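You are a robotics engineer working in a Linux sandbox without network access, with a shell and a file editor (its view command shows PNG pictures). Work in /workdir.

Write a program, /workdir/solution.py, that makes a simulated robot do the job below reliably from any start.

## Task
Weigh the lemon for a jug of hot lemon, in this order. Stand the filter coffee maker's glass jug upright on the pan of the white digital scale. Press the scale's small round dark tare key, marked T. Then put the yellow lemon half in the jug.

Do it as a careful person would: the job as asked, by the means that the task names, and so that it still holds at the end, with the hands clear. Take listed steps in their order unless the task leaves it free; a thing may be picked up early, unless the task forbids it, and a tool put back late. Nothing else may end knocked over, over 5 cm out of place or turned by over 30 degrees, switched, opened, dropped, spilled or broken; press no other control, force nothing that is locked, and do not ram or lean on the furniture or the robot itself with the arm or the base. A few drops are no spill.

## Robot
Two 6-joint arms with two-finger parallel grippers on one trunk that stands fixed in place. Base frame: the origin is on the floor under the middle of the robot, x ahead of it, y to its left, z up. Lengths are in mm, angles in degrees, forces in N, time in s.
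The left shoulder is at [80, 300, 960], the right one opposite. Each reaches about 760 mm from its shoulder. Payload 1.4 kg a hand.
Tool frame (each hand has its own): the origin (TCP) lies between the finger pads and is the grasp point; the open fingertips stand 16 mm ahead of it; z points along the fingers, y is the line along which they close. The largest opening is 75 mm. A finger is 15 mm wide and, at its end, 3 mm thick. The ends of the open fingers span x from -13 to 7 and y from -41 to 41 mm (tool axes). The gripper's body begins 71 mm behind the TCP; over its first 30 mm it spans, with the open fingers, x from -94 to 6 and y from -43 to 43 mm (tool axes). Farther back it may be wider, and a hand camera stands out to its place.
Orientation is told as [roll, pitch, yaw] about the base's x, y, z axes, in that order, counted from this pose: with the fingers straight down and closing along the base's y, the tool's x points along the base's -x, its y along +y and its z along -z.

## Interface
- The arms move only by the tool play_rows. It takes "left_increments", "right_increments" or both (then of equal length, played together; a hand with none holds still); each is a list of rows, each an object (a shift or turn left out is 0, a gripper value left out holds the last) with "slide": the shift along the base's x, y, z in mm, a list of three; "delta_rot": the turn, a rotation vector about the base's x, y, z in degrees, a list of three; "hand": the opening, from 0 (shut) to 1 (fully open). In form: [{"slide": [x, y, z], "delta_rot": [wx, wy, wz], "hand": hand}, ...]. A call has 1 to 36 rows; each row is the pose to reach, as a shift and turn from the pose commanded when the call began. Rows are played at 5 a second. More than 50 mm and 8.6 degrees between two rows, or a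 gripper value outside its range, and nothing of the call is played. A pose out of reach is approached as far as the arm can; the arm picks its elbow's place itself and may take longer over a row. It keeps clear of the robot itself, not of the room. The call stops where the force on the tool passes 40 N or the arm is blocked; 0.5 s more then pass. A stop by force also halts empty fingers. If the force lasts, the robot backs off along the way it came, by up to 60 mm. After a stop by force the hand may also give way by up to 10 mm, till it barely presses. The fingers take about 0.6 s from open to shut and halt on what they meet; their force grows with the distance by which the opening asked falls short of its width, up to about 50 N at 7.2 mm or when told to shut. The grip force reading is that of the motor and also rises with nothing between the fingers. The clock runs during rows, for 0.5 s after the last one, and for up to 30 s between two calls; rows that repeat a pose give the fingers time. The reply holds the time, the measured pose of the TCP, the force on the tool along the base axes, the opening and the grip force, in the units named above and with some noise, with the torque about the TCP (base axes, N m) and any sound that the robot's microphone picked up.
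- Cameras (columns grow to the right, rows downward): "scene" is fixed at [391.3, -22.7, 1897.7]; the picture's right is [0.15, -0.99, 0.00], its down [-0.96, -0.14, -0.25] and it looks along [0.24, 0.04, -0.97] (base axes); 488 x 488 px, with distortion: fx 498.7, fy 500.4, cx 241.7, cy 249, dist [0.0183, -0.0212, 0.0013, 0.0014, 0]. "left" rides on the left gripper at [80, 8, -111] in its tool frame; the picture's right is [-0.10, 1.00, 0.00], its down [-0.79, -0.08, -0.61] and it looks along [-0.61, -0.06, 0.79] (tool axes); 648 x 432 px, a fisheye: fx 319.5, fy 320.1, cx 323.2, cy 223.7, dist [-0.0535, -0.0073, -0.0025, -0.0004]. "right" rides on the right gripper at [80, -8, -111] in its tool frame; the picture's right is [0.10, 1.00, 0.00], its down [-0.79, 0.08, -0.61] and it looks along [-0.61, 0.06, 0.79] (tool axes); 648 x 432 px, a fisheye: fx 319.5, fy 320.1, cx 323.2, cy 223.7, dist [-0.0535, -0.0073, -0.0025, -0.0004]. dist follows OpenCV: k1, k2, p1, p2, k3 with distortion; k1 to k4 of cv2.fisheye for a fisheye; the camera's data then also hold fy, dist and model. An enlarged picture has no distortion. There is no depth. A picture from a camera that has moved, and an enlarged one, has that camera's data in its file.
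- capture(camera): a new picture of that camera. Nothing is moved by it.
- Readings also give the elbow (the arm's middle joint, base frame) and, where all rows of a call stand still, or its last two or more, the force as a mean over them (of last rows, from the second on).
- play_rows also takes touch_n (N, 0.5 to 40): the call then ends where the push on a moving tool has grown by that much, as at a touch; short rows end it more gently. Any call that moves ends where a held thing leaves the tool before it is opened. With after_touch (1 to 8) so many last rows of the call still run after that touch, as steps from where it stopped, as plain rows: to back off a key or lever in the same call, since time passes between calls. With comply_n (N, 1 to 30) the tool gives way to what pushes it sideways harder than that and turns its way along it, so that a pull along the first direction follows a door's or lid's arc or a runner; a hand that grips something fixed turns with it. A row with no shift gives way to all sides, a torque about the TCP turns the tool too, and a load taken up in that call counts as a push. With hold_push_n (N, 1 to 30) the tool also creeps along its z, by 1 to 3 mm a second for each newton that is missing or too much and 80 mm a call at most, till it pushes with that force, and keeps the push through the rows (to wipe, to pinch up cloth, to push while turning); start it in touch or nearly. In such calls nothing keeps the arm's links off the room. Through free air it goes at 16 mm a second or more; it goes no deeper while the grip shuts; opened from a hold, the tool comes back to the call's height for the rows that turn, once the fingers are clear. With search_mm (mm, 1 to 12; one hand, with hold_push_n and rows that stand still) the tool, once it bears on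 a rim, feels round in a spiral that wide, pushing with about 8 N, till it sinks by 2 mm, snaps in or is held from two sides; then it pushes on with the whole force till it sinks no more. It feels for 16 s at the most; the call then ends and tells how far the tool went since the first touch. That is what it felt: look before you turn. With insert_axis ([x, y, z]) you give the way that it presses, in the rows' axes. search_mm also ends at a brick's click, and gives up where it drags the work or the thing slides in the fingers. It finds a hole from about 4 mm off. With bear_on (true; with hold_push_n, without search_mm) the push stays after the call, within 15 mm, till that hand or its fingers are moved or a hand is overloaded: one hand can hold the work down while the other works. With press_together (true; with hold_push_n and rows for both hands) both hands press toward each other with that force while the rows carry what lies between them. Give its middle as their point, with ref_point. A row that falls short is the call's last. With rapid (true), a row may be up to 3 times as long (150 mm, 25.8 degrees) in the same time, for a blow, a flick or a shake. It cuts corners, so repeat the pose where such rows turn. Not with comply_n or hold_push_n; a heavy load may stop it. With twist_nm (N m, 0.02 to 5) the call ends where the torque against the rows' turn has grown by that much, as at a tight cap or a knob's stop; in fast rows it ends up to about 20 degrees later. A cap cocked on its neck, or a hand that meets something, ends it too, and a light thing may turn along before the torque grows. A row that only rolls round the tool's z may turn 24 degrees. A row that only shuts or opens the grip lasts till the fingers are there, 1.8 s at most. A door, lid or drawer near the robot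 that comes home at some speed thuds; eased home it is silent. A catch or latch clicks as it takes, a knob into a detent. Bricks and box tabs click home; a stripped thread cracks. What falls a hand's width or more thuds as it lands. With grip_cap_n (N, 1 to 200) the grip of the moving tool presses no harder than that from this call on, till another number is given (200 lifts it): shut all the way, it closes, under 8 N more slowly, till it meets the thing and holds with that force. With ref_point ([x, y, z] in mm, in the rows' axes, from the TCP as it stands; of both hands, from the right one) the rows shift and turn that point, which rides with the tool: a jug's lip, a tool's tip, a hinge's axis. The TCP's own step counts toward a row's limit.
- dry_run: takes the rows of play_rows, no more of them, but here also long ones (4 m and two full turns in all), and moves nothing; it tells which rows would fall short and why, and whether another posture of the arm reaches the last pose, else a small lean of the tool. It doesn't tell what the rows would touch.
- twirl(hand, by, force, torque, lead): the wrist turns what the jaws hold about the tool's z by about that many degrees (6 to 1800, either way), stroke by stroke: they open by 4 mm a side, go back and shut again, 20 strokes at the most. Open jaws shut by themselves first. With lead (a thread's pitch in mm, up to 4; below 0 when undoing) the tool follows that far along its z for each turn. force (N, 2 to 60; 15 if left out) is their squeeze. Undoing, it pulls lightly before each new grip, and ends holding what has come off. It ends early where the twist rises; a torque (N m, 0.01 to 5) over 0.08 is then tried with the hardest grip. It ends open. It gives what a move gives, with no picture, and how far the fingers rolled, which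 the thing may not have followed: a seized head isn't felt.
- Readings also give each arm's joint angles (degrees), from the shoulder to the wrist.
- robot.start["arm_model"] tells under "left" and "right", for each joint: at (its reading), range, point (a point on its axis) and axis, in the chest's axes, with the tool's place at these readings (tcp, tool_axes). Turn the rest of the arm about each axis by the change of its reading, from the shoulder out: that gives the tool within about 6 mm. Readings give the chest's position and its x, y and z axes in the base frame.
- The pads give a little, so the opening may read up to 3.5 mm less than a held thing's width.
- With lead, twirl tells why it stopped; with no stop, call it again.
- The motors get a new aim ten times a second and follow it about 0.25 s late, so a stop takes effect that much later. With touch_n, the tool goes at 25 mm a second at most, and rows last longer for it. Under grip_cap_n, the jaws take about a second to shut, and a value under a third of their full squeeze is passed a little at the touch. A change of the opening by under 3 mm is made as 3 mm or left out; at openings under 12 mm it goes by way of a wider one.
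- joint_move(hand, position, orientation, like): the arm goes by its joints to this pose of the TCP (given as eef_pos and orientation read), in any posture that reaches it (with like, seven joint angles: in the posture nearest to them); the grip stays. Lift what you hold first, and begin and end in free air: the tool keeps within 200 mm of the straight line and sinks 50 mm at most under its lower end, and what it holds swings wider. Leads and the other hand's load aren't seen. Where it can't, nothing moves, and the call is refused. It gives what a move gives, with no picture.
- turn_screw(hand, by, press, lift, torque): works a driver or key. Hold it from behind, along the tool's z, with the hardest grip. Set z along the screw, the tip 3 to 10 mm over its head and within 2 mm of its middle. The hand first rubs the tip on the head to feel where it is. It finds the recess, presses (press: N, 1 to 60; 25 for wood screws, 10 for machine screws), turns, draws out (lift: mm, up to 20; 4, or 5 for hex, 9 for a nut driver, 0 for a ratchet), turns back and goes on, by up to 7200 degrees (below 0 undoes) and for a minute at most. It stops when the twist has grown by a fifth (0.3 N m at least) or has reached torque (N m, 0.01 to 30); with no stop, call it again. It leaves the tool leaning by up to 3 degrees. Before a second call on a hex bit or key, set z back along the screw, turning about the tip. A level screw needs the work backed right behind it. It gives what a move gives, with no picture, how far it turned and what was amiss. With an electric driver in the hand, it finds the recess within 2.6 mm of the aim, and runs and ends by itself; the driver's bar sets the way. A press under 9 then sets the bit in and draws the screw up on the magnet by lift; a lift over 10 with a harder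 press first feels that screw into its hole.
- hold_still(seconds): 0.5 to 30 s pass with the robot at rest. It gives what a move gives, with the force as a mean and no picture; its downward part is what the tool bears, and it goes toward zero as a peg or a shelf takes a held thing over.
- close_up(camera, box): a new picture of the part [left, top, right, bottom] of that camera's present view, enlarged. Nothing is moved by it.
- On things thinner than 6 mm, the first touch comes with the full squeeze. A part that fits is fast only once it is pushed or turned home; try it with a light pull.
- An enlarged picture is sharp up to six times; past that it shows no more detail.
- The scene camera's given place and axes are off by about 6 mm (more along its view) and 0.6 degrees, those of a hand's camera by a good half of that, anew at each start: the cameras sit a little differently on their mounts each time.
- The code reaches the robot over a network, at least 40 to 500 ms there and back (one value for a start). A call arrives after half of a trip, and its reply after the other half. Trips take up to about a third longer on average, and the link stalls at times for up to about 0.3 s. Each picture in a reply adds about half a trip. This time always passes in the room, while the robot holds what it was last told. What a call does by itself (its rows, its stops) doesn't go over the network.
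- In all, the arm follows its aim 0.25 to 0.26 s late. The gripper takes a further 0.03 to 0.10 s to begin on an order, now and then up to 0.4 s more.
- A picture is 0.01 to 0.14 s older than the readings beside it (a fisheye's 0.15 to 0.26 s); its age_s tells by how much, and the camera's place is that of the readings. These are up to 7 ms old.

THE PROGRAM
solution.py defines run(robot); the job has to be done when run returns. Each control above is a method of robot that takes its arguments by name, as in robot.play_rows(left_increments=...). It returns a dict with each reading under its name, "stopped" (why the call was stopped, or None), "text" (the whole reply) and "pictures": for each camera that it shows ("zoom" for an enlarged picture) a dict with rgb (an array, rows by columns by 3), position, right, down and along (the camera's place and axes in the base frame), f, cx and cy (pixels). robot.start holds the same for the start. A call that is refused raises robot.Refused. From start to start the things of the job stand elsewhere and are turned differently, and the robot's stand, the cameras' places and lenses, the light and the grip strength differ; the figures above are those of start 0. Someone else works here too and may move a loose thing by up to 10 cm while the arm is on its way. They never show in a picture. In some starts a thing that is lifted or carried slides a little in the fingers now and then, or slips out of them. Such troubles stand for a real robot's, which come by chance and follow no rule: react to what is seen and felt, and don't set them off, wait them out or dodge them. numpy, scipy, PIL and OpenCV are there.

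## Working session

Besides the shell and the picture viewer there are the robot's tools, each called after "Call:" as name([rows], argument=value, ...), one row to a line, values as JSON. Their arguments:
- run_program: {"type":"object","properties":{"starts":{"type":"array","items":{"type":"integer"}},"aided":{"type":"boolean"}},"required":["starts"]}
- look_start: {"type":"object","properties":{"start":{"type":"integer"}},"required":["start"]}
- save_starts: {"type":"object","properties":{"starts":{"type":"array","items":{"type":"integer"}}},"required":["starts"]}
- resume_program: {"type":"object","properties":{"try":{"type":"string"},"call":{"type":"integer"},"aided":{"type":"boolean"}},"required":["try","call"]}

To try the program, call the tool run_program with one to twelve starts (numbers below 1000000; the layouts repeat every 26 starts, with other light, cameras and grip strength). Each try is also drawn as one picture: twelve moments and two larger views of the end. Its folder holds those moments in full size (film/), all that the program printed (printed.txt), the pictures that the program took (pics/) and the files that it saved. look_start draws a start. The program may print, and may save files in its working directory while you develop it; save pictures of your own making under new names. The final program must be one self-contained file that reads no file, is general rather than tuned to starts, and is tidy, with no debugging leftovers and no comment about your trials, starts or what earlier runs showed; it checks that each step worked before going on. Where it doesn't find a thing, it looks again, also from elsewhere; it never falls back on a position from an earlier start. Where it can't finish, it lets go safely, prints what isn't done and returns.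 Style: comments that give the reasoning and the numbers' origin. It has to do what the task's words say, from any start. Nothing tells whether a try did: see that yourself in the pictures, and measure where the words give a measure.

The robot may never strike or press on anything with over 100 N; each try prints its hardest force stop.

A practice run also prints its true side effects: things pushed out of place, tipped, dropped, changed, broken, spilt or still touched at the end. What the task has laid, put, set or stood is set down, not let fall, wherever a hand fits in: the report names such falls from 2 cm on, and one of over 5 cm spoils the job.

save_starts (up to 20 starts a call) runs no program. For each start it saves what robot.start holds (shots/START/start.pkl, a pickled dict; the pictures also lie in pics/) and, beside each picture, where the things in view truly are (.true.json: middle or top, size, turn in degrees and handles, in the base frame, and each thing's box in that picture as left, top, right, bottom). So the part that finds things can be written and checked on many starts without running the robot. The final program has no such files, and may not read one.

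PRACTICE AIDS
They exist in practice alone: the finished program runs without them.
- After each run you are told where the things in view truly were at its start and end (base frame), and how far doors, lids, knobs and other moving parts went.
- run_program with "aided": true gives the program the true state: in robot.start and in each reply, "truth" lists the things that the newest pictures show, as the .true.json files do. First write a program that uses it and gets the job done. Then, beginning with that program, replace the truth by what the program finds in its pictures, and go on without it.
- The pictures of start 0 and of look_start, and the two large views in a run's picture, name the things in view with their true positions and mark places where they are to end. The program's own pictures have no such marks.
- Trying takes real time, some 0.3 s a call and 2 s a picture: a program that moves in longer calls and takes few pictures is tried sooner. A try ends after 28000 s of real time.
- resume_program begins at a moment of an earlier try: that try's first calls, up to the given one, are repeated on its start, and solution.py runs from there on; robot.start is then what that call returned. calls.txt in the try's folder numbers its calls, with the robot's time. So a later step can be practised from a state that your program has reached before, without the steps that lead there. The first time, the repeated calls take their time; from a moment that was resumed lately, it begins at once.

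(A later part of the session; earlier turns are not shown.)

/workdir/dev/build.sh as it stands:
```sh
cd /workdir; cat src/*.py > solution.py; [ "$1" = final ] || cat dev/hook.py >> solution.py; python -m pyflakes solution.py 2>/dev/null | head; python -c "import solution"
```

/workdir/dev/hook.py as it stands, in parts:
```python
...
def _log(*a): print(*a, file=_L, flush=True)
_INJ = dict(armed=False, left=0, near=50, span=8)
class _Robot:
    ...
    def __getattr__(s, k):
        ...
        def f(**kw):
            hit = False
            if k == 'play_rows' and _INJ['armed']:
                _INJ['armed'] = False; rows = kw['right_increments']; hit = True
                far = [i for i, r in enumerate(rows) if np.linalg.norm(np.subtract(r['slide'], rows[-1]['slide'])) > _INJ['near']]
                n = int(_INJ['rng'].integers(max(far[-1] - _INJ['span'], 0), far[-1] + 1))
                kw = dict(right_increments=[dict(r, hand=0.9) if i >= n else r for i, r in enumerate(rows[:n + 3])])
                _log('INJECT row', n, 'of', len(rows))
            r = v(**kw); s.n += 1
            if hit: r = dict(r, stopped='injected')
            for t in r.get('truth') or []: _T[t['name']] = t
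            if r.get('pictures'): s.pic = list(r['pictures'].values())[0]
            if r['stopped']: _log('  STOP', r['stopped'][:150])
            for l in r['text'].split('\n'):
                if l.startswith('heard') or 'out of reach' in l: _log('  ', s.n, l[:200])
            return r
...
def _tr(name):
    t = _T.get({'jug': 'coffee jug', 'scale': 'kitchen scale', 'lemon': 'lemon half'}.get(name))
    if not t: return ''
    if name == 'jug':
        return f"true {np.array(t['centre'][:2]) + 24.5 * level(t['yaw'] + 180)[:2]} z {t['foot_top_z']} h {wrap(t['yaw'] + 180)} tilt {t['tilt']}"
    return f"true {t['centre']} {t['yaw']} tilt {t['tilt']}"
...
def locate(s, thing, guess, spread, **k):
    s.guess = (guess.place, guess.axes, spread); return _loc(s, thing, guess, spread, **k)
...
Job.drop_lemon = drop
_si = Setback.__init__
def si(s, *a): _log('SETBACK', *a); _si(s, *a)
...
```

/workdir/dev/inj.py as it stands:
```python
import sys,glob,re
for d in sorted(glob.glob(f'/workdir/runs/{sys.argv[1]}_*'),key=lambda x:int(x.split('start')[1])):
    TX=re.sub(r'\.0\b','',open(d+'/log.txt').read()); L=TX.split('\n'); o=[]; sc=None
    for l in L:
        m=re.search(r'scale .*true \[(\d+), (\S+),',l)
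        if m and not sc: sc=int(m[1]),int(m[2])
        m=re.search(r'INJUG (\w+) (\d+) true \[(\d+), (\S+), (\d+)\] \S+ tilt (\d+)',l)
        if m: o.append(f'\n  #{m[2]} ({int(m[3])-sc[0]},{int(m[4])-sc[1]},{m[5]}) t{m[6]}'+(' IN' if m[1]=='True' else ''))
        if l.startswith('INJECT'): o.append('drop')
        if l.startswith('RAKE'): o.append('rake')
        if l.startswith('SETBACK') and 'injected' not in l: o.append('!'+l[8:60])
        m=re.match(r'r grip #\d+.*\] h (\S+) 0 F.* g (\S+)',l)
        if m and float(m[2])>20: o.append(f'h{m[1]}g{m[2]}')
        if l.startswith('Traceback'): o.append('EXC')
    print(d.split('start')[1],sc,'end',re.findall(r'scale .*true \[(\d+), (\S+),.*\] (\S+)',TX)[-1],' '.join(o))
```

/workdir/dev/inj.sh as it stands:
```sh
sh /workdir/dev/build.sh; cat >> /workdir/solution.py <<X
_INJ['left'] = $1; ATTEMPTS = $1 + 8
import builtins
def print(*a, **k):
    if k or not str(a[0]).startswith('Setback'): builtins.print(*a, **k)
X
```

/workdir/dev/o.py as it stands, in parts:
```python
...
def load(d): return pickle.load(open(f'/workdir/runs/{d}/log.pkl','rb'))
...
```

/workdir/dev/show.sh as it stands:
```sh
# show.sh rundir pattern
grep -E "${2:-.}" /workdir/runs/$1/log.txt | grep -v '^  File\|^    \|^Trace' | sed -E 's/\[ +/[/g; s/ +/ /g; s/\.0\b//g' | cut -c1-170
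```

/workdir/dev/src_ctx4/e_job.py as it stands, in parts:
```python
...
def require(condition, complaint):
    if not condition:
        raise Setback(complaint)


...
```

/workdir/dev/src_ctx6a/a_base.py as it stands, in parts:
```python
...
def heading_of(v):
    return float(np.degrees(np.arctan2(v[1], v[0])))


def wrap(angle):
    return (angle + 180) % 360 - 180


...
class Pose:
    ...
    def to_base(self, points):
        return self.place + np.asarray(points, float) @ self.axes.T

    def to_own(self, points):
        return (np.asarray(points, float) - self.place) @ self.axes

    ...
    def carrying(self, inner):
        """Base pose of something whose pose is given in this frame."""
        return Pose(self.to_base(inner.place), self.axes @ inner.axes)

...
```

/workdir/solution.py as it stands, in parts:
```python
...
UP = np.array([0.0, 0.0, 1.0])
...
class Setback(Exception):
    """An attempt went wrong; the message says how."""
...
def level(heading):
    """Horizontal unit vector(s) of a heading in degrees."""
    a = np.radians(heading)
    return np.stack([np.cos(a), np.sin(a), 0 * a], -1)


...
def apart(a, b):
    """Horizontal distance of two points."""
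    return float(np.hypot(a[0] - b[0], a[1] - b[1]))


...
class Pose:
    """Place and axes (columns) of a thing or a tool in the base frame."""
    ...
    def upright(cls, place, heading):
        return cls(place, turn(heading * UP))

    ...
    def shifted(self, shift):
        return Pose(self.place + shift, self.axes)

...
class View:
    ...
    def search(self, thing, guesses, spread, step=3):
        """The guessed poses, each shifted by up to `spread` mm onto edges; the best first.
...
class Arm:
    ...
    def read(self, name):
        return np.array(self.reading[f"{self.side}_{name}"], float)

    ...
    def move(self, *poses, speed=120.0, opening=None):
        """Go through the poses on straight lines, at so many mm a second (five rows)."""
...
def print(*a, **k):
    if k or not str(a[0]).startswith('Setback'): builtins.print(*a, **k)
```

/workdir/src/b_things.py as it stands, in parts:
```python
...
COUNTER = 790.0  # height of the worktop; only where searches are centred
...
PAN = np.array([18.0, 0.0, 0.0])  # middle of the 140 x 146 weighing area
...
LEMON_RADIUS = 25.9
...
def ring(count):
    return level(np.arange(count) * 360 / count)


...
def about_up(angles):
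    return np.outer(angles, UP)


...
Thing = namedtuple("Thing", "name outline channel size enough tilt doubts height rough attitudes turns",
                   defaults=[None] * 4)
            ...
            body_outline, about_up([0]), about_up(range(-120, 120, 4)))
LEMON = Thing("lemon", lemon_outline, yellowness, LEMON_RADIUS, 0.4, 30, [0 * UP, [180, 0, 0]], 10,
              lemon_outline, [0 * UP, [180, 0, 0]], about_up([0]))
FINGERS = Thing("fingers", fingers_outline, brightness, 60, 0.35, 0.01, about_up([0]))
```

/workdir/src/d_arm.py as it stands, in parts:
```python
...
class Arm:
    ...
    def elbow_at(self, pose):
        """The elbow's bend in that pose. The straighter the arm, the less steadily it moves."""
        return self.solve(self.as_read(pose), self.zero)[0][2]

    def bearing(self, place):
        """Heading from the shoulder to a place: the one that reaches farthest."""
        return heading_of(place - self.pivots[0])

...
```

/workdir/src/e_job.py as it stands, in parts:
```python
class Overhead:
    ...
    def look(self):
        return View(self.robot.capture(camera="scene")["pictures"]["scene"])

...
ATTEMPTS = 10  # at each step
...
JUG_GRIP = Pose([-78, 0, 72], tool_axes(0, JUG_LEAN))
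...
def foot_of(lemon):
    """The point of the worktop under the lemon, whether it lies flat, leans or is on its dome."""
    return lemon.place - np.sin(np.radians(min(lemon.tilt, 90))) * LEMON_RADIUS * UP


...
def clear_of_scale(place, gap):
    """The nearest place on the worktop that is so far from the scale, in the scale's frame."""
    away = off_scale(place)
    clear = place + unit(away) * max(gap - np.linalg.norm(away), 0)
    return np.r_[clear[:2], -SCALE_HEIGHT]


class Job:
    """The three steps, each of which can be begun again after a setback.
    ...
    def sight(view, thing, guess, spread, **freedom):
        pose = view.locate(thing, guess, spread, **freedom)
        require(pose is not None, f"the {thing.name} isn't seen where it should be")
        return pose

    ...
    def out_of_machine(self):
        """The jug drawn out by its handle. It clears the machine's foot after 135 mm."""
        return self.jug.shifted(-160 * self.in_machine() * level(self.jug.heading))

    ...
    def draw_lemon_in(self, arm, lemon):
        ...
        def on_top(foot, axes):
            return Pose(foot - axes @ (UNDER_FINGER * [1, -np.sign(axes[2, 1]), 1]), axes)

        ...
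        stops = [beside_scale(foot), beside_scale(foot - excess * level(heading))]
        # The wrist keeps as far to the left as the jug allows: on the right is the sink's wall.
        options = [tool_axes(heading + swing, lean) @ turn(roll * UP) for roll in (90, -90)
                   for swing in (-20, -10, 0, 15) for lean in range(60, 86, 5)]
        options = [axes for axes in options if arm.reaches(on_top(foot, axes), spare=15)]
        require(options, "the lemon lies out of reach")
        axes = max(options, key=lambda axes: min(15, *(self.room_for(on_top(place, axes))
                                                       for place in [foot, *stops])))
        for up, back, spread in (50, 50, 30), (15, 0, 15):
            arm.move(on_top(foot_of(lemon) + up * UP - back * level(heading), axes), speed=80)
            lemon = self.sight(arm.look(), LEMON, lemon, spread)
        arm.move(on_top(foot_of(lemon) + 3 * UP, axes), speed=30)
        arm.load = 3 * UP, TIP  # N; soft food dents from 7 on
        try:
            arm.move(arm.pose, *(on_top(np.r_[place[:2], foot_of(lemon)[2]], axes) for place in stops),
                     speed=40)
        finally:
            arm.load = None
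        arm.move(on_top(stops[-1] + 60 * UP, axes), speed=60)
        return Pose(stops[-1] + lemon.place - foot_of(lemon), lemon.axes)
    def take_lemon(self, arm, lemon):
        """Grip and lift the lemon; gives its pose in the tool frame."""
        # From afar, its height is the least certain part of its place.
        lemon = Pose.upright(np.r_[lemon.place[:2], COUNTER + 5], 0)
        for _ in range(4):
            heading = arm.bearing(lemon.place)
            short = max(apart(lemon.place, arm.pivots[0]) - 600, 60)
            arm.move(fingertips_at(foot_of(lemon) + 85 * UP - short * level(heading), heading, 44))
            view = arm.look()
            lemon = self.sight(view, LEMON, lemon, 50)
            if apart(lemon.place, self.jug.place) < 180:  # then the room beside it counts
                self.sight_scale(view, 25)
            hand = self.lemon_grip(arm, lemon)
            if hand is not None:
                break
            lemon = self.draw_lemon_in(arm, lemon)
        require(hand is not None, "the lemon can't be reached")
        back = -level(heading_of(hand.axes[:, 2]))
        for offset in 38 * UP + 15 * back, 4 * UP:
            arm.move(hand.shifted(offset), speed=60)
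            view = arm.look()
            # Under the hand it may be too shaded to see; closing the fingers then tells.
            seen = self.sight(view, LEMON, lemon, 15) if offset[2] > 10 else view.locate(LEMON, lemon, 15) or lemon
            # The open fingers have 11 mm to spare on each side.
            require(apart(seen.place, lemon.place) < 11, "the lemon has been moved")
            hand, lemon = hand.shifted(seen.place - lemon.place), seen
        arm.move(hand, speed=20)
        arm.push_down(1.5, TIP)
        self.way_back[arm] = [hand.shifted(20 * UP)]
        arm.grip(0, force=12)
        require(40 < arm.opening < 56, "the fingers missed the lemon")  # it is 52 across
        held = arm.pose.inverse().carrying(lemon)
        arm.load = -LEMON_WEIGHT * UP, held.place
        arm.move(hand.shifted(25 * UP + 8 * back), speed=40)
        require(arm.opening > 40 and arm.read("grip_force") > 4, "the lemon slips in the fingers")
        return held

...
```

```bash
cd /workdir; sh dev/show.sh 026_start12 | awk '/#12[5-9] |#13[0-2] |RAKE/' | head -12| cut -c1-150; sh dev/show.sh 026_start7 | awk '/#16[5-8] |#17[5-7] |#18[3-9] |#19[0-9] /' | cut -c1-140
```

```text
RAKE [796.7 -206.1 796.9]
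r move #125 t226.8 [399.8 -299.9 970. ] h -0 err [-0.2 0.1 0. ] [-0. -0.1 0. ] F [2.7 0.5 1.2] g 75 0
 see #126 v52 lemon 0.83 [643.8 -122. 812.1] h -1.4 tilt 2.6 true [641, -126, 821] -83 tilt 0 
r move #127 t231.7 [580.6 -142.5 893.5] h 17 err [0.4 -1.1 -1.1] [-0.1 0. 0.1] F [-7.7 -2.5 -1. ] g 75 0.1
 see #128 v53 lemon 0.81 [641.5 -119.9 812.5] h -5.6 tilt 1.3 true [641, -126, 821] -83 tilt 0 
 see #128 v54 scale 0.64 [609.1 -37.3 813.2] h 0.8 tilt 0.5 true [610, -42, 799] -90 tilt 0 
RAKE [641.5 -119.9 812.5]
r move #129 t239 [617. -130. 920.2] h 7 err [-1.9 -0.5 -4.2] [-0.3 0.3 0.2] F [-0.1 -0.7 1.4] g 75 0
 see #130 v55 lemon 0.61 [646.4 -122.4 821.2] h -6.2 tilt 3.8 true [641, -126, 821] -83 tilt 0 
r move #131 t242 [672.5 -117.7 897. ] h 7 err [0.9 -0.5 0.1] [0.1 -0.1 -0.1] F [-4.9 -1.8 1. ] g 75 0.1
 see #132 v56 lemon 0.19 [650.1 -129.8 812.8] h -6.1 tilt 7.7 true [641, -126, 821] -83 tilt 0 NONE
RAKE [641.8 -119.8 812.4]
 see #165 v60 lemon 0.83 [639.8 -337.3 817.6] h -1.3 tilt 122.4 true [634, -325, 810] 47 tilt 113 
r move #166 t247.1 [573.1 -334. 895. ] h -4 err [-0.4 -1. 0.4] [-0.1 0. -0.1] F [-5.6 0.6 -0.6] g 74.5 0.1
 see #167 v61 lemon 0.40 [636.9 -336.6 817.8] h 4.5 tilt 147.4 true [634, -325, 810] 47 tilt 113 NONE
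r move #168 t249.6 [518.1 -329.3 952. ] h -4 err [0.4 1. -0.6] [0. 0. 0.] F [3.7 -1.3 0.2] g 74.5 0
r move #175 t258.7 [576.9 -332.2 893.5] h -4 err [-0.9 -0.8 -1.1] [-0. 0.2 -0.1] F [-4.5 1.8 1. ] g 74.5 0
 see #176 v65 lemon 0.36 [633.2 -337.2 819.5] h 3.6 tilt 20.8 true [634, -325, 810] 47 tilt 113 NONE
r move #177 t261.2 [522.1 -327.9 949.1] h -4 err [0.4 0.8 -2.2] [0. 0.2 -0.1] F [4.9 -0.8 0.6] g 74.5 0
 see #183 v68 lemon 0.66 [723.7 -336.9 784.1] h -0.5 tilt 126.3 true [634, -325, 810] 47 tilt 113 
r move #184 t271.1 [653.6 -332.9 894.7] h -3 err [1.1 0.1 0.1] [0.1 -0.1 0.1] F [-6.8 0.9 -0.7] g 74.5 0.2
 see #185 v69 lemon 0.88 [639.7 -335.7 816.5] h 10.6 tilt 112.9 true [634, -325, 810] 47 tilt 113 
r move #186 t273.6 [621.5 -335.6 837.8] h -4 err [-5.1 -0.7 -6.3] [0.1 1. -0.2] F [-10.9 1.6 0.2] g 74.5 0
 see #187 v70 lemon 0.85 [637.3 -335.5 814. ] h 10.9 tilt 113.2 true [634, -325, 810] 47 tilt 113 
r move #188 t275.7 [642.6 -335.6 810.4] h -4 err [3.4 -0. 2.8] [-0.1 -0.7 -0.3] F [-0.4 -0.1 0.5] g 74.5 0
 see #189 v71 lemon 0.82 [639.6 -332.2 815. ] h 13.9 tilt 112.9 true [634, -325, 810] 47 tilt 113 
r move #190 t277.2 [642.1 -334. 808.7] h -4 err [0.6 -1.7 4.2] [-0.1 -0.3 -0.2] F [-1.8 -0.1 2.1] g 74.5 0.2
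r push_down #191 t278.2 [641.8 -333.8 808. ] h -4 1.5 F [-0.4 -0.1 3.1] g 74.5 0.1
r grip #192 t282.6 [641.6 -334. 808.1] h -5 0 F [-5. 0. 3.3] g 26.2 11.3
r move #193 t284.2 [639.3 -332.6 819.1] h -4 err [-2.2 -0.3 -5.4] [-0.4 0.9 -0.1] F [0.1 0.2 -2.4] g 23.6 8.8
r move #194 t285.4 [637.6 -331.8 813. ] h -4 err [-1.7 0.8 0.9] [0. 0.4 0.1] F [-1.5 0.3 1.6] g 23.6 8.5
r move #195 t286.8 [639.7 -332. 811.7] h -4 err [0.4 0.6 6.6] [-0. -0.3 0.1] F [-4. -0.2 4.3] g 23.6 8.7
r move #196 t288.2 [645.7 -332. 811.4] h -4 err [6.4 0.6 13.3] [-0.1 -2. 0.1] F [0.8 0.3 5. ] g 23.6 8.3
r grip #197 t289.4 [645.8 -332. 811.4] h -4 0 F [0.8 0.1 5.3] g 23.6 8.4
r move #198 t290.6 [648. -331.7 812. ] h -4 err [2.2 0.3 7.6] [-0. -0.7 -0. ] F [-1.2 -0.3 4. ] g 23.6 8.2
```

```bash
cd /workdir && cat > dev/ed.py <<'E'
def edit(p,*pairs):
    s=open('/workdir/'+p).read()
    for a,b in pairs:
        assert s.count(a)==1,(p,a,s.count(a)); s=s.replace(a,b)
    open('/workdir/'+p,'w').write(s)
def between(p,a,b):
    s=open('/workdir/'+p).read(); i=s.index(a); return s[i:s.index(b,i)]
E
python - <<'E'
exec(open('/workdir/dev/ed.py').read())
edit('src/b_things.py',
(between('src/b_things.py','LEMON = Thing(','FINGERS = Thing('),
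'''FLAT_OR_DOME = [0 * UP, [180, 0, 0]]
LEMON = Thing("lemon", lemon_outline, yellowness, LEMON_RADIUS, 0.4, 30, [*FLAT_OR_DOME, *90 * ring(4)],
              10, lemon_outline, FLAT_OR_DOME, about_up([0]))
SAME_LEMON = LEMON._replace(doubts=about_up([0]))  # once it is known which way up it lies
'''))
edit('src/e_job.py',
(between('src/e_job.py',"        for up, back, spread in (50, 50, 30), (15, 0, 15):","        arm.move(on_top(foot_of(lemon) + 3"),
"""        arm.move(on_top(foot + 50 * UP - 50 * level(heading), axes), speed=80)
        lemon = self.sight(arm.look(), SAME_LEMON, lemon, 30)
        arm.move(on_top(foot_of(lemon) + 15 * UP, axes), speed=80)
        lemon = arm.look().locate(SAME_LEMON, lemon, 15) or lemon  # the finger may hide it
"""),
(between('src/e_job.py',"        for offset in 38 * UP + 15 * back","        arm.move(hand, speed=20)"),
"""        for offset, shaded in (38 * UP + 15 * back, False), (4 * UP, True):
            arm.move(hand.shifted(offset), speed=60)
            # In the hand's shade it may not be seen; closing the fingers then tells.
            seen = arm.look().locate(SAME_LEMON, lemon, 15) or shaded and lemon
            # The open fingers have 11 mm to spare on each side.
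            require(seen and apart(seen.place, lemon.place) < 11, "the lemon has been moved")
            hand, lemon = hand.shifted(seen.place - lemon.place), seen
"""),
("""        require(40 < arm.opening < 56, "the fingers missed the lemon")  # it is 52 across
""","""        gripped = arm.opening
        require(20 < gripped < 56, "the fingers missed the lemon")  # it is 52 across and 26 high
"""),
("arm.opening > 40 and arm.read","arm.opening > gripped - 6 and arm.read"),
("lemon = Pose.upright(np.r_[lemon.place[:2], COUNTER + 5], 0)","lemon = lemon.shifted((COUNTER - foot_of(lemon)[2]) * UP)"))
edit('dev/hook.py',
("            hit = False\n","""            hit = False
            if k == 'play_rows' and _INJ['jugs'] > 0 and _INJ['carrying']:
                (key, rows), = [(a, b) for a, b in kw.items() if a.endswith('increments')]
                if np.linalg.norm(rows[-1]['slide'][:2]) > 25 and _INJ['rng'].random() < _INJ['p']:
                    n = int(_INJ['rng'].integers(0, max(len(rows) - 3, 1))); hit = True; _INJ['jugs'] -= 1; _INJ['carrying'] = False
                    kw = {key: [dict(r, hand=0.3) if i >= n else r for i, r in enumerate(rows[:n + 3])]}
                    _log('INJECT jug row', n, 'of', len(rows), _tr('jug'))
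"""),
("            if hit: r = dict","            if hit and _INJ['p']: s._r.play_rows(**{list(kw)[0]: [dict(hand=0.0)] * 3})\n            if hit: r = dict"),
("span=8)","span=8, jugs=0, carrying=False, p=0)"),
("_si = Setback.__init__","""_carry = Job.carry_jug
def carry(s, a, h):
    _INJ['carrying'] = True
    try: return _carry(s, a, h)
    finally: _INJ['carrying'] = False
Job.carry_jug = carry
_si = Setback.__init__"""))
E
cat > dev/injj.sh <<'E'
sh /workdir/dev/inj.sh 0; cat >> /workdir/solution.py <<X
_INJ['jugs'] = $1; _INJ['p'] = $2; ATTEMPTS = $1 + 4
Job.press_tare = Job.add_lemon = lambda s: None
X
E
sh dev/injj.sh 3 0.35
cat > dev/injj.py <<'E'
import sys,glob,re
for d in sorted(glob.glob(f'/workdir/runs/{sys.argv[1]}_*'),key=lambda x:int(x.split('start')[1])):
    TX=re.sub(r'\.0\b','',open(d+'/log.txt').read()); o=[]; sc=None; want=False
    for l in TX.split('\n'):
        m=re.search(r'scale .*true \[(\d+), (\S+),',l)
        if m and not sc: sc=int(m[1]),int(m[2])
        m=re.search(r'see #(\d+) v(\d+) jug (\S+).*true \[ *(\S+) +(\S+) *\] z \[(\d+).*h (\S+) tilt (\d+)(.*)',l)
        if m and (want or 'NONE' in m[9]): o.append(f'#{m[1]}v{m[2]} {m[3]} ({float(m[4])-sc[0]:.0f},{float(m[5])-sc[1]:.0f},{m[6]}) h{m[7]} t{m[8]}{m[9]}'); want=False
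        if l.startswith('INJECT'): o.append('\n  drop '+l[15:24]); want=True
        if l.startswith('SETBACK') and 'injected' not in l: o.append('!'+l[8:60])
        m=re.match(r'(\w) grip #\d+.* 0 F.* g (\S+) (\S+)',l)
        if m and float(m[3])>20: o.append(f'{m[1]}g{m[2]}')
        if l.startswith('Traceback'): o.append('EXC')
    print(d.split('start')[1],sc,'end',re.findall(r'scale .*true \[(\d+), (\S+),.*\] (\S+)',TX)[-1],' '.join(o)[:1100])
E
```

```text
(no output)
```

Call:
run_program(starts=[1,4,5,16,22], aided=true)

```text
start 1: the program ran to its end; ended at 209 s after 115 calls; force stops 0; side effects: none; picture: runs/027_start1/film.png
truly, at the start (base frame, mm): coffee jug middle [740.0, 251.0, 892.0], turned -168.0 degrees; kitchen scale pan top [606.0, -100.0, 808.0], turned -90.0 degrees; kitchen scale tare button middle [502.0, -155.0, 809.0], slid to -0.0 (shut 0.0, open 2.0); lemon half middle [563.0, -288.0, 803.0], turned -143.0 degrees; kitchen scale middle [588.0, -100.0, 799.0], turned -90.0 degrees; corner cupboard second drawer middle [643.0, -250.0, 678.0], slid to 0.0 (shut 0.0, open 266.0); coffee maker switch middle [714.0, 336.0, 814.0], turned to 0.0 degrees (shut 0.0, open 50.0); corner cupboard first drawer middle [643.0, 150.0, 678.0], slid to 0.0 (shut 0.0, open 266.0); coffee filter cone middle [764.0, 256.0, 1023.0], turned -148.0 degrees; filter coffee maker middle [789.0, 216.0, 944.0], turned -148.0 degrees
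truly, at the end (base frame, mm): coffee jug middle [591.0, -90.0, 872.0], turned 143.0 degrees; kitchen scale pan top [606.0, -100.0, 808.0], turned -90.0 degrees; kitchen scale tare button middle [502.0, -155.0, 809.0], slid to -0.0 (shut 0.0, open 2.0); lemon half middle [563.0, -288.0, 803.0], turned -143.0 degrees; coffee maker switch middle [714.0, 336.0, 814.0], turned to 0.0 degrees (shut 0.0, open 50.0); coffee filter cone middle [764.0, 256.0, 1023.0], turned -148.0 degrees; kitchen scale middle [588.0, -100.0, 799.0], turned -90.0 degrees; corner cupboard first drawer middle [643.0, 150.0, 678.0], slid to 0.0 (shut 0.0, open 266.0); filter coffee maker middle [789.0, 216.0, 944.0], turned -148.0 degrees; corner cupboard second drawer middle [643.0, -250.0, 678.0], slid to 0.0 (shut 0.0, open 266.0); mug middle [783.0, 247.0, 1228.0], turned -170.0 degrees; mug middle [783.0, 132.0, 1228.0], turned -170.0 degrees
truly, parts that move: kitchen scale tare button slides from 0 (shut) to 2 (open) mm: -0 at the start, -0 to -0 on the way, -0 at the end; corner cupboard second drawer slides from 0 (shut) to 266 (open) mm: 0 at the start, 0 to 0 on the way, 0 at the end; coffee maker switch turns from 0 (shut) to 50 (open) degrees: 0 at the start, 0 to 0 on the way, 0 at the end; corner cupboard first drawer slides from 0 (shut) to 266 (open) mm: 0 at the start, 0 to 0 on the way, 0 at the end
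Done: the jug stands on the tared scale, with the lemon in it.

start 4: the program ran to its end; ended at 187 s after 118 calls; force stops 0; side effects: none; picture: runs/027_start4/film.png
truly, at the start (base frame, mm): coffee jug middle [740.0, 251.0, 892.0], turned -168.0 degrees; kitchen scale pan top [678.0, -61.0, 808.0], turned -90.0 degrees; kitchen scale tare button middle [574.0, -116.0, 809.0], slid to -0.0 (shut 0.0, open 2.0); lemon half middle [692.0, -211.0, 803.0], turned -115.0 degrees; corner cupboard second drawer middle [643.0, -250.0, 678.0], slid to 0.0 (shut 0.0, open 266.0); coffee maker switch middle [714.0, 336.0, 814.0], turned to 0.0 degrees (shut 0.0, open 50.0); corner cupboard first drawer middle [643.0, 150.0, 678.0], slid to 0.0 (shut 0.0, open 266.0); kitchen scale middle [660.0, -61.0, 799.0], turned -90.0 degrees; coffee filter cone middle [764.0, 256.0, 1023.0], turned -148.0 degrees; filter coffee maker middle [789.0, 216.0, 944.0], turned -148.0 degrees
truly, at the end (base frame, mm): coffee jug middle [666.0, -52.0, 872.0], turned 149.0 degrees; kitchen scale pan top [678.0, -61.0, 808.0], turned -90.0 degrees; kitchen scale tare button middle [574.0, -116.0, 809.0], slid to -0.0 (shut 0.0, open 2.0); lemon half middle [692.0, -211.0, 803.0], turned -115.0 degrees; coffee filter cone middle [764.0, 256.0, 1023.0], turned -148.0 degrees; coffee maker switch middle [714.0, 336.0, 814.0], turned to 0.0 degrees (shut 0.0, open 50.0); corner cupboard first drawer middle [643.0, 150.0, 678.0], slid to 0.0 (shut 0.0, open 266.0); filter coffee maker middle [789.0, 216.0, 944.0], turned -148.0 degrees; corner cupboard second drawer middle [643.0, -250.0, 678.0], slid to 0.0 (shut 0.0, open 266.0); kitchen scale middle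 [660.0, -61.0, 799.0], turned -90.0 degrees; mug middle [783.0, 247.0, 1228.0], turned -170.0 degrees; mug middle [783.0, 132.0, 1228.0], turned -170.0 degrees
truly, parts that move: kitchen scale tare button slides from 0 (shut) to 2 (open) mm: -0 at the start, -0 to -0 on the way, -0 at the end; corner cupboard second drawer slides from 0 (shut) to 266 (open) mm: 0 at the start, 0 to 0 on the way, 0 at the end; coffee maker switch turns from 0 (shut) to 50 (open) degrees: 0 at the start, 0 to 0 on the way, 0 at the end; corner cupboard first drawer slides from 0 (shut) to 266 (open) mm: 0 at the start, 0 to 0 on the way, 0 at the end
Done: the jug stands on the tared scale, with the lemon in it.

start 5: the program ran to its end; ended at 224 s after 112 calls; force stops 0; side effects: none; picture: runs/027_start5/film.png
truly, at the start (base frame, mm): coffee jug middle [740.0, 201.0, 892.0], turned -168.0 degrees; kitchen scale pan top [678.0, -208.0, 808.0], turned -90.0 degrees; kitchen scale tare button middle [574.0, -263.0, 809.0], slid to -0.0 (shut 0.0, open 2.0); lemon half middle [669.0, -362.0, 803.0], turned -174.0 degrees; kitchen scale middle [660.0, -208.0, 799.0], turned -90.0 degrees; corner cupboard second drawer middle [643.0, -300.0, 678.0], slid to 0.0 (shut 0.0, open 266.0); coffee maker switch middle [714.0, 286.0, 814.0], turned to 0.0 degrees (shut 0.0, open 50.0); corner cupboard first drawer middle [643.0, 100.0, 678.0], slid to 0.0 (shut 0.0, open 266.0); coffee filter cone middle [764.0, 206.0, 1023.0], turned -148.0 degrees; filter coffee maker middle [789.0, 166.0, 944.0], turned -148.0 degrees
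truly, at the end (base frame, mm): coffee jug middle [662.0, -77.0, 860.0], turned 133.0 degrees; kitchen scale pan top [678.0, -208.0, 808.0], turned -90.0 degrees; kitchen scale tare button middle [574.0, -263.0, 809.0], slid to -0.0 (shut 0.0, open 2.0); lemon half middle [669.0, -362.0, 803.0], turned -174.0 degrees; coffee maker switch middle [714.0, 286.0, 814.0], turned to 0.0 degrees (shut 0.0, open 50.0); coffee filter cone middle [764.0, 206.0, 1023.0], turned -148.0 degrees; kitchen scale middle [660.0, -208.0, 799.0], turned -90.0 degrees; filter coffee maker middle [789.0, 166.0, 944.0], turned -148.0 degrees; corner cupboard first drawer middle [643.0, 100.0, 678.0], slid to 0.0 (shut 0.0, open 266.0); corner cupboard second drawer middle [643.0, -300.0, 678.0], slid to 0.0 (shut 0.0, open 266.0); mug middle [783.0, 197.0, 1228.0], turned -170.0 degrees
truly, parts that move: kitchen scale tare button slides from 0 (shut) to 2 (open) mm: -0 at the start, -0 to -0 on the way, -0 at the end; corner cupboard second drawer slides from 0 (shut) to 266 (open) mm: 0 at the start, 0 to 0 on the way, 0 at the end; coffee maker switch turns from 0 (shut) to 50 (open) degrees: 0 at the start, 0 to 0 on the way, 0 at the end; corner cupboard first drawer slides from 0 (shut) to 266 (open) mm: 0 at the start, 0 to 0 on the way, 0 at the end
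Not done: standing the jug on the scale, pressing the tare key, putting the lemon in the jug

start 16: the program ran to its end; ended at 256 s after 154 calls; force stops 0; side effects: none; picture: runs/027_start16/film.png
truly, at the start (base frame, mm): coffee jug middle [740.0, 251.0, 892.0], turned -168.0 degrees; kitchen scale pan top [678.0, -252.0, 808.0], turned -90.0 degrees; kitchen scale tare button middle [574.0, -307.0, 809.0], slid to -0.0 (shut 0.0, open 2.0); lemon half middle [548.0, -414.0, 803.0], turned 74.0 degrees; kitchen scale middle [660.0, -252.0, 799.0], turned -90.0 degrees; corner cupboard second drawer middle [643.0, -250.0, 678.0], slid to 0.0 (shut 0.0, open 266.0); coffee maker switch middle [714.0, 336.0, 814.0], turned to 0.0 degrees (shut 0.0, open 50.0); corner cupboard first drawer middle [643.0, 150.0, 678.0], slid to 0.0 (shut 0.0, open 266.0); coffee filter cone middle [764.0, 256.0, 1023.0], turned -148.0 degrees; filter coffee maker middle [789.0, 216.0, 944.0], turned -148.0 degrees
truly, at the end (base frame, mm): coffee jug middle [662.0, -244.0, 872.0], turned 150.0 degrees; kitchen scale pan top [678.0, -252.0, 808.0], turned -90.0 degrees; kitchen scale tare button middle [574.0, -307.0, 809.0], slid to -0.0 (shut 0.0, open 2.0); lemon half middle [548.0, -414.0, 803.0], turned 74.0 degrees; coffee maker switch middle [714.0, 336.0, 814.0], turned to 0.0 degrees (shut 0.0, open 50.0); coffee filter cone middle [764.0, 256.0, 1023.0], turned -148.0 degrees; kitchen scale middle [660.0, -252.0, 799.0], turned -90.0 degrees; corner cupboard first drawer middle [643.0, 150.0, 678.0], slid to 0.0 (shut 0.0, open 266.0); filter coffee maker middle [789.0, 216.0, 944.0], turned -148.0 degrees; corner cupboard second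 drawer middle [643.0, -250.0, 678.0], slid to 0.0 (shut 0.0, open 266.0); mug middle [783.0, 247.0, 1228.0], turned -170.0 degrees; mug middle [783.0, 132.0, 1228.0], turned -170.0 degrees
truly, parts that move: kitchen scale tare button slides from 0 (shut) to 2 (open) mm: -0 at the start, -0 to -0 on the way, -0 at the end; corner cupboard second drawer slides from 0 (shut) to 266 (open) mm: 0 at the start, 0 to 0 on the way, 0 at the end; coffee maker switch turns from 0 (shut) to 50 (open) degrees: 0 at the start, 0 to 0 on the way, 0 at the end; corner cupboard first drawer slides from 0 (shut) to 266 (open) mm: 0 at the start, 0 to 0 on the way, 0 at the end
Done: the jug stands on the tared scale, with the lemon in it.

start 22: the program ran to its end; ended at 415 s after 286 calls; force stops 0; side effects: none; picture: runs/027_start22/film.png
truly, at the start (base frame, mm): coffee jug middle [790.0, 251.0, 892.0], turned -168.0 degrees; kitchen scale pan top [728.0, -173.0, 808.0], turned -90.0 degrees; kitchen scale tare button middle [624.0, -228.0, 809.0], slid to -0.0 (shut 0.0, open 2.0); lemon half middle [707.0, -328.0, 803.0], turned -87.0 degrees; kitchen scale middle [710.0, -173.0, 799.0], turned -90.0 degrees; corner cupboard second drawer middle [693.0, -250.0, 678.0], slid to 0.0 (shut 0.0, open 266.0); coffee maker switch middle [764.0, 336.0, 814.0], turned to 0.0 degrees (shut 0.0, open 50.0); corner cupboard first drawer middle [693.0, 150.0, 678.0], slid to 0.0 (shut 0.0, open 266.0); coffee filter cone middle [814.0, 256.0, 1023.0], turned -148.0 degrees
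truly, at the end (base frame, mm): coffee jug middle [709.0, -159.0, 872.0], turned 155.0 degrees; kitchen scale pan top [728.0, -173.0, 808.0], turned -90.0 degrees; kitchen scale tare button middle [624.0, -228.0, 809.0], slid to -0.0 (shut 0.0, open 2.0); lemon half middle [707.0, -328.0, 803.0], turned -87.0 degrees; coffee filter cone middle [814.0, 256.0, 1023.0], turned -148.0 degrees; coffee maker switch middle [764.0, 336.0, 814.0], turned to 0.0 degrees (shut 0.0, open 50.0); kitchen scale middle [710.0, -173.0, 799.0], turned -90.0 degrees; corner cupboard first drawer middle [693.0, 150.0, 678.0], slid to 0.0 (shut 0.0, open 266.0); corner cupboard second drawer middle [693.0, -250.0, 678.0], slid to 0.0 (shut 0.0, open 266.0); filter coffee maker middle [839.0, 216.0, 944.0], turned -148.0 degrees
truly, parts that move: kitchen scale tare button slides from 0 (shut) to 2 (open) mm: -0 at the start, -0 to -0 on the way, -0 at the end; corner cupboard second drawer slides from 0 (shut) to 266 (open) mm: 0 at the start, 0 to 0 on the way, 0 at the end; coffee maker switch turns from 0 (shut) to 50 (open) degrees: 0 at the start, 0 to 0 on the way, 0 at the end; corner cupboard first drawer slides from 0 (shut) to 266 (open) mm: 0 at the start, 0 to 0 on the way, 0 at the end
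Done: the jug stands on the tared scale, with the lemon in it.
```

```bash
cd /workdir && python dev/injj.py 027
```

```text
1 (588, -100) end ('588', '-100', '-90') lg12.4 
  drop 1 of 9 tr #33v14 0.57 (21,183,790) h-29 t0  lg12.6 
  drop 0 of 6 tr #56v26 0.27 (29,121,778) h-19 t15 NONE #56v27 0.33 (29,121,778) h-19 t15 NONE lg12.4 
  drop 4 of 9 tr #82v41 0.72 (15,9,808) h-36 t0  lg12.6
4 (660, -61) end ('660', '-61', '-90') lg12.4 
  drop 21 of 26  #27v8 0.28 (-47,285,790) h-29 t0 NONE lg12.6 
  drop 1 of 9 tr #48v19 0.54 (-22,237,790) h-26 t0  lg12.6 
  drop 3 of 9 tr #69v29 0.31 (-1,176,790) h-18 t0 NONE #73v33 0.24 (-28,216,790) h-17 t0 NONE !the jug isn't seen where it should be lg12.6
5 (660, -208) end ('660', '-208', '-90') lg12.5 
  drop 3 of 9 tr #29v10 0.25 (-35,309,790) h-39 t0 NONE lg12.4 
  drop 1 of 10 t #52v22 0.61 (-2,180,790) h-31 t0  lg12.4 
  drop 2 of 6 tr #75v33 0.28 (19,113,760) h-47 t23 NONE #75v34 0.34 (19,113,760) h-47 t23 NONE #80v38 0.11 (19,113,760) h-47 t23 NONE !the jug isn't seen where it should be !the scale isn't seen where it should be !the scale isn't seen where it should be #106v51 0.08 (19,113,760) h-47 t23 NONE !the jug isn't seen where it should be
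16 (660, -252) end ('660', '-252', '-90') lg12.5 
  drop 1 of 9 tr #29v10 0.58 (-26,421,790) h-27 t0  lg12.5 rg12.5 
  drop 5 of 9 tr #83v31 0.66 (38,137,776) h-25 t13  rg12.5 
  drop 1 of 7 tr #110v42 0.32 (36,126,787) h3 t13 NONE #110v43 0.33 (36,126,787) h3 t13 NONE rg12.5
22 (710, -173) end ('710', '-173', '-90') lg12.6 
  drop 15 of 25  #27v8 0.30 (-48,405,790) h2 t0 NONE #31v12 0.20 (-5,332,790) h6 t0 NONE !the jug isn't seen where it should be #37v14 0.26 (-5,332,790) h6 t0 NONE lg12.4 lg12.4 lg12.4 lg12.6 lg12.6 lg12.6 lg12.6 lg12.6 !the jug doesn't stand on the pan rg12.6
```

```bash
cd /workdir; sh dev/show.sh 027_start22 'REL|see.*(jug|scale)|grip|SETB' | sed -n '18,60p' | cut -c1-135
```

```text
 see #37 v15 jug 0.63 [709.8 158. 776.9] h 5.1 tilt 0.4 true [705.4 158.6] z [790, 918] h 6 tilt 0 
 see #39 v16 jug 0.56 [711.9 162.9 775.9] h 5.9 tilt 1.3 true [705.4 158.6] z [790, 918] h 6 tilt 0 
 see #39 v17 scale 0.84 [714.2 -166.4 788.9] h -0.8 tilt 1.4 true [710, -173, 799] -90 tilt 0 
 see #41 v18 jug 0.50 [710.7 164.6 773.9] h 6.1 tilt 0.9 true [705.4 158.6] z [790, 918] h 6 tilt 0 
 see #43 v19 jug 0.42 [716.7 164. 775.9] h 5.4 tilt 1 true [705.4 158.6] z [790, 918] h 6 tilt 0 
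l grip #45 t75.8 [638.4 154.3 846.2] h 6 0 F [-4.2 0.7 2.1] g 12.4 52.7
 see #47 v20 jug 0.48 [724.6 165.1 797.8] h 5.5 tilt 5.7 true [705.3 159. ] z [807, 937] h 7 tilt 1 
 see #47 v21 scale 0.59 [702.2 -150.8 793.6] h -0.9 tilt 1.6 true [710, -173, 799] -90 tilt 0 
 REL [17.5 316.2 0.7] tilt 4.1 true [-4.7 332. ] low -1 mid 0 tilt 1
 see #49 v22 jug 0.54 [705.5 66.1 797.6] h -26.8 tilt 4.8 true [692.2 65.6] z [804, 939] h -25 tilt 2 
 REL [0. 216.9 1.9] tilt 3.8 true [-17.8 238.6] low -4 mid 0 tilt 2
 see #51 v23 jug 0.53 [702.9 46.2 798.6] h -27.5 tilt 5.1 true [691.2 49.6] z [805, 940] h -25 tilt 2 
 REL [-2.3 197. 3.2] tilt 4.2 true [-18.8 222.6] low -3 mid 0 tilt 2
l grip #56 t90.8 [631.7 83.4 847.1] h -26 0 F [-0.3 -0.2 0.7] g 12.8 11
 see #59 v24 jug 0.49 [712.5 38.3 781.4] h -28.8 tilt 9.1 true [697. 44.3] z [785, 926] h -26 tilt 3 
l grip #61 t96.5 [636.3 81.1 844.9] h -26 75 F [-1.5 1.2 1.3] g 75 0.1
 see #64 v25 jug 0.59 [704.3 42.3 777.9] h -28.2 tilt 2 true [700.8 42.9] z [790, 918] h -27 tilt 0 
 see #64 v26 scale 0.75 [708.7 -166.5 806.9] h -1 tilt 2.4 true [710, -173, 799] -90 tilt 0 
 REL [-8.3 209.7 -20.2] tilt 0.5 true [-9.2 215.9] low -18 mid -18 tilt 0
 see #66 v27 jug 0.57 [705.6 42.3 777.8] h -27.9 tilt 2 true [700.8 42.9] z [790, 918] h -27 tilt 0 
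 see #66 v28 scale 0.77 [710.8 -169.4 805.9] h -1 tilt 2.8 true [710, -173, 799] -90 tilt 0 
 see #68 v29 jug 0.51 [704.5 43.3 776.2] h -27.8 tilt 2 true [700.8 42.9] z [790, 918] h -27 tilt 0 
 see #70 v30 jug 0.38 [708.2 41.7 777.8] h -28.5 tilt 1.4 true [700.8 42.9] z [790, 918] h -27 tilt 0 
l grip #72 t113.5 [640.6 79.6 848.6] h -29 0 F [-4. 0.7 0.6] g 12.4 52.6
 see #74 v31 jug 0.49 [712.3 36.8 798.5] h -29.6 tilt 5.1 true [700.6 40.5] z [806, 936] h -28 tilt 0 
 REL [-2.2 206.3 2.5] tilt 3.7 true [-9.4 213.5] low -2 mid -1 tilt 0
 see #76 v32 jug 0.47 [701.3 34.8 790.2] h -27.2 tilt 3.7 true [690.2 36.6] z [796, 933] h -25 tilt 2 
 REL [-13.3 204.5 -5.8] tilt 3.4 true [-19.8 209.6] low -12 mid -8 tilt 2
l grip #80 t124.1 [635.4 68.3 852.4] h -26 0 F [-3.9 1.6 -0.1] g 12.8 11.3
 see #83 v33 jug 0.47 [703.9 34.2 778.4] h -26.9 tilt 2.7 true [698. 31.3] z [789, 921] h -26 tilt 1 
l grip #85 t129.7 [639.2 68.1 847.8] h -26 75 F [-1. 0.6 0.2] g 75 0
 see #88 v34 jug 0.59 [703.4 31.5 777.2] h -26.7 tilt 1.5 true [699. 31.3] z [790, 918] h -26 tilt 0 
 see #88 v35 scale 0.77 [713.6 -174.4 803. ] h -1.7 tilt 2.4 true [710, -173, 799] -90 tilt 0 
 REL [-16.4 206.4 -17.1] tilt 1 true [-11. 204.3] low -18 mid -18 tilt 0
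 see #90 v36 jug 0.55 [703.7 32.5 776.9] h -26.5 tilt 1.6 true [699. 31.3] z [790, 918] h -26 tilt 0 
 see #90 v37 scale 0.72 [710.3 -168.1 803.8] h -1.1 tilt 2.4 true [710, -173, 799] -90 tilt 0 
 see #92 v38 jug 0.54 [701.6 32.9 776.3] h -26.7 tilt 1.6 true [699. 31.3] z [790, 918] h -26 tilt 0 
 see #94 v39 jug 0.40 [707.1 30.2 777.8] h -27.2 tilt 1.5 true [699. 31.3] z [790, 918] h -26 tilt 0 
l grip #96 t146.2 [638.1 66.6 848.2] h -28 0 F [-2.6 1.6 1.1] g 12.4 53.1
 see #98 v40 jug 0.46 [709.4 26.5 798.6] h -28.3 tilt 4.8 true [699. 29.3] z [807, 937] h -26 tilt 1 
 REL [-4.6 194.6 2.8] tilt 3.5 true [-11. 202.3] low -1 mid 0 tilt 1
 see #100 v41 jug 0.48 [694.9 33.3 791.7] h -27.3 tilt 4.1 true [683.2 35.6] z [797, 933] h -25 tilt 2 
 REL [-19.3 201.4 -3.7] tilt 3.4 true [-26.8 208.6] low -11 mid -7 tilt 2
```

```bash
cd /workdir && sh dev/show.sh 027_start5 'see.*(jug|scale)|SETB' | sed -n '31,50p' | cut -c1-135;  python dev/o.py 027_start5 33 34 36 38 027_start1 26 27 28 29 30 31
```

```text
 see #66 v30 jug 0.63 [667.7 -103.6 836.6] h -41 tilt 2.9 true [668. -92.4] z [823, 954] h -39 tilt 1 
 see #66 v31 scale 0.74 [655.6 -223.5 820.7] h -1.9 tilt 1.5 true [660, -208, 799] -90 tilt 0 
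SETBACK injected
 see #73 v32 scale 0.79 [665.6 -202.7 816.6] h 0 tilt 0.1 true [660, -208, 799] -90 tilt 0 
 see #75 v33 jug 0.28 [641.5 -62.9 869.3] h -41.6 tilt 4.4 true [678.7 -94.9] z [760, 961] h -47 tilt 23 NONE
 see #75 v34 jug 0.34 [547.1 -31.4 849.3] h 117.2 tilt 2.8 true [678.7 -94.9] z [760, 961] h -47 tilt 23 NONE
 see #76 v35 jug 0.60 [684.8 -110.6 824.4] h -45.5 tilt 19.7 true [678.7 -94.9] z [760, 961] h -47 tilt 23 
 see #78 v36 jug 0.54 [678.5 -132.5 819.1] h -48.9 tilt 22.4 true [678.7 -94.9] z [760, 961] h -47 tilt 23 
 see #78 v37 scale 0.65 [647.6 -196.3 819. ] h -1.4 tilt 1.6 true [660, -208, 799] -90 tilt 0 
 see #80 v38 jug 0.11 [687.9 -121.9 799.7] h -57.1 tilt 22.2 true [678.7 -94.9] z [760, 961] h -47 tilt 23 NONE
SETBACK the jug isn't seen where it should be
 see #84 v39 scale 0.78 [665.5 -202.8 816.9] h 0 tilt 0.1 true [660, -208, 799] -90 tilt 0 
 see #86 v40 jug 0.63 [669. -127.3 817.7] h -49 tilt 22.7 true [678.7 -94.9] z [760, 961] h -47 tilt 23 
 see #88 v41 jug 0.58 [678.4 -132.6 820.7] h -48.7 tilt 23.3 true [678.7 -94.9] z [760, 961] h -47 tilt 23 
 see #88 v42 scale 0.32 [580.3 -292.5 828.3] h -61.4 tilt 0.8 true [660, -208, 799] -90 tilt 0 NONE
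SETBACK the scale isn't seen where it should be
 see #92 v43 scale 0.80 [665.7 -202.8 816.3] h -0 tilt 0.1 true [660, -208, 799] -90 tilt 0 
 see #94 v44 jug 0.63 [669.2 -127.4 817.2] h -49.1 tilt 22.7 true [678.7 -94.9] z [760, 961] h -47 tilt 23 
 see #96 v45 jug 0.54 [678.8 -133.3 821. ] h -48.9 tilt 23.1 true [678.7 -94.9] z [760, 961] h -47 tilt 23 
 see #96 v46 scale 0.41 [746.1 -259.9 810.8] h 12.6 tilt 1.1 true [660, -208, 799] -90 tilt 0 NONE
```

View /workdir/dev/a.png

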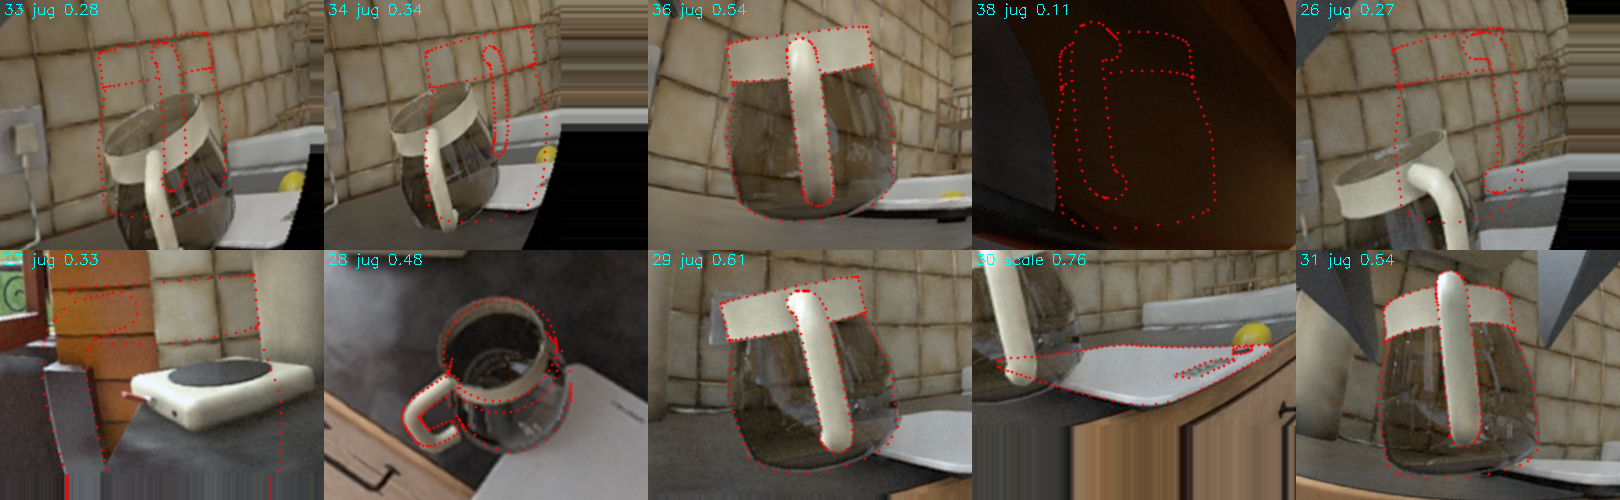

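```bash
cd /workdir && cat > dev/ho.py <<'E'
exec(open('/workdir/dev/p.py').read())
import json,glob
class R: pass
for k in (5,9,16,17,18,20,22,25):
    st=pickle.load(open(f'/workdir/shots/{k}/start.pkl','rb'))
    T={t['name']:t for f in glob.glob(f'/workdir/shots/{k}/pics/*.true.json') for t in json.load(open(f))['things']}
    r=R(); r.start=st; j=Job(r)
    t=T['coffee jug']; h=wrap(t['yaw']+180); j.jug=Pose.upright(np.r_[np.array(t['centre'][:2])+24.5*level(h)[:2],828],h); j.hot_plate=j.jug.place
    j.scale=Pose.upright(np.r_[T['kitchen scale']['centre'][:2],808],0)
    out=j.scale.to_own(j.out_of_machine().place)
    el=lambda a,p:round(a.elbow_at(j.scale.carrying(p).carrying(JUG_GRIP)))
    pan=j.scale.to_base(PAN)
    s=f"{k} pan L{el(j.left,Pose.upright(PAN+25*UP,min(wrap(j.left.bearing(pan)),-25)))} R{el(j.right,Pose.upright(PAN+25*UP,-25))} out_x {out[0]:.0f} |"
    now=clear_of_scale(PAN+200*level(heading_of(out-PAN)),111)
    for name,p in ('now',now),('outx',np.r_[out[0],85+111,-18]),('outx,30',np.r_[out[0],85+91,-18]),('-25',np.r_[out[0]-25,85+91,-18]):
        s+=f' {name}:'+','.join(f'{el(j.left,Pose.upright(p,h))}/{el(j.right,Pose.upright(p,h))}' for h in (-25,-15))
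    print(s)
E
python dev/ho.py
```

```text
5 pan L46 R98 out_x -53 | now:108/61,105/82 outx:116/71,113/91 outx,30:113/79,110/96 -25:119/84,115/101
9 pan L62 R92 out_x -53 | now:113/37,111/69 outx:122/52,120/79 outx,30:119/63,116/85 -25:125/69,122/91
16 pan L15 R104 out_x -53 | now:99/75,95/91 outx:109/86,105/102 outx,30:105/92,100/106 -25:111/97,106/111
17 pan L26 R102 out_x -53 | now:103/71,99/89 outx:112/81,108/98 outx,30:108/87,104/103 -25:114/93,109/108
18 pan L15 R109 out_x -53 | now:86/91,80/104 outx:97/102,91/114 outx,30:92/106,85/117 -25:98/112,91/123
20 pan L15 R109 out_x -53 | now:88/89,83/102 outx:99/100,93/112 outx,30:94/104,88/116 -25:100/110,94/121
22 pan L23 R76 out_x -53 | now:98/15,97/52 outx:108/32,107/66 outx,30:106/48,103/73 -25:112/58,110/80
25 pan L15 R87 out_x -53 | now:87/55,84/75 outx:98/69,94/87 outx,30:94/76,90/91 -25:101/83,97/98
```

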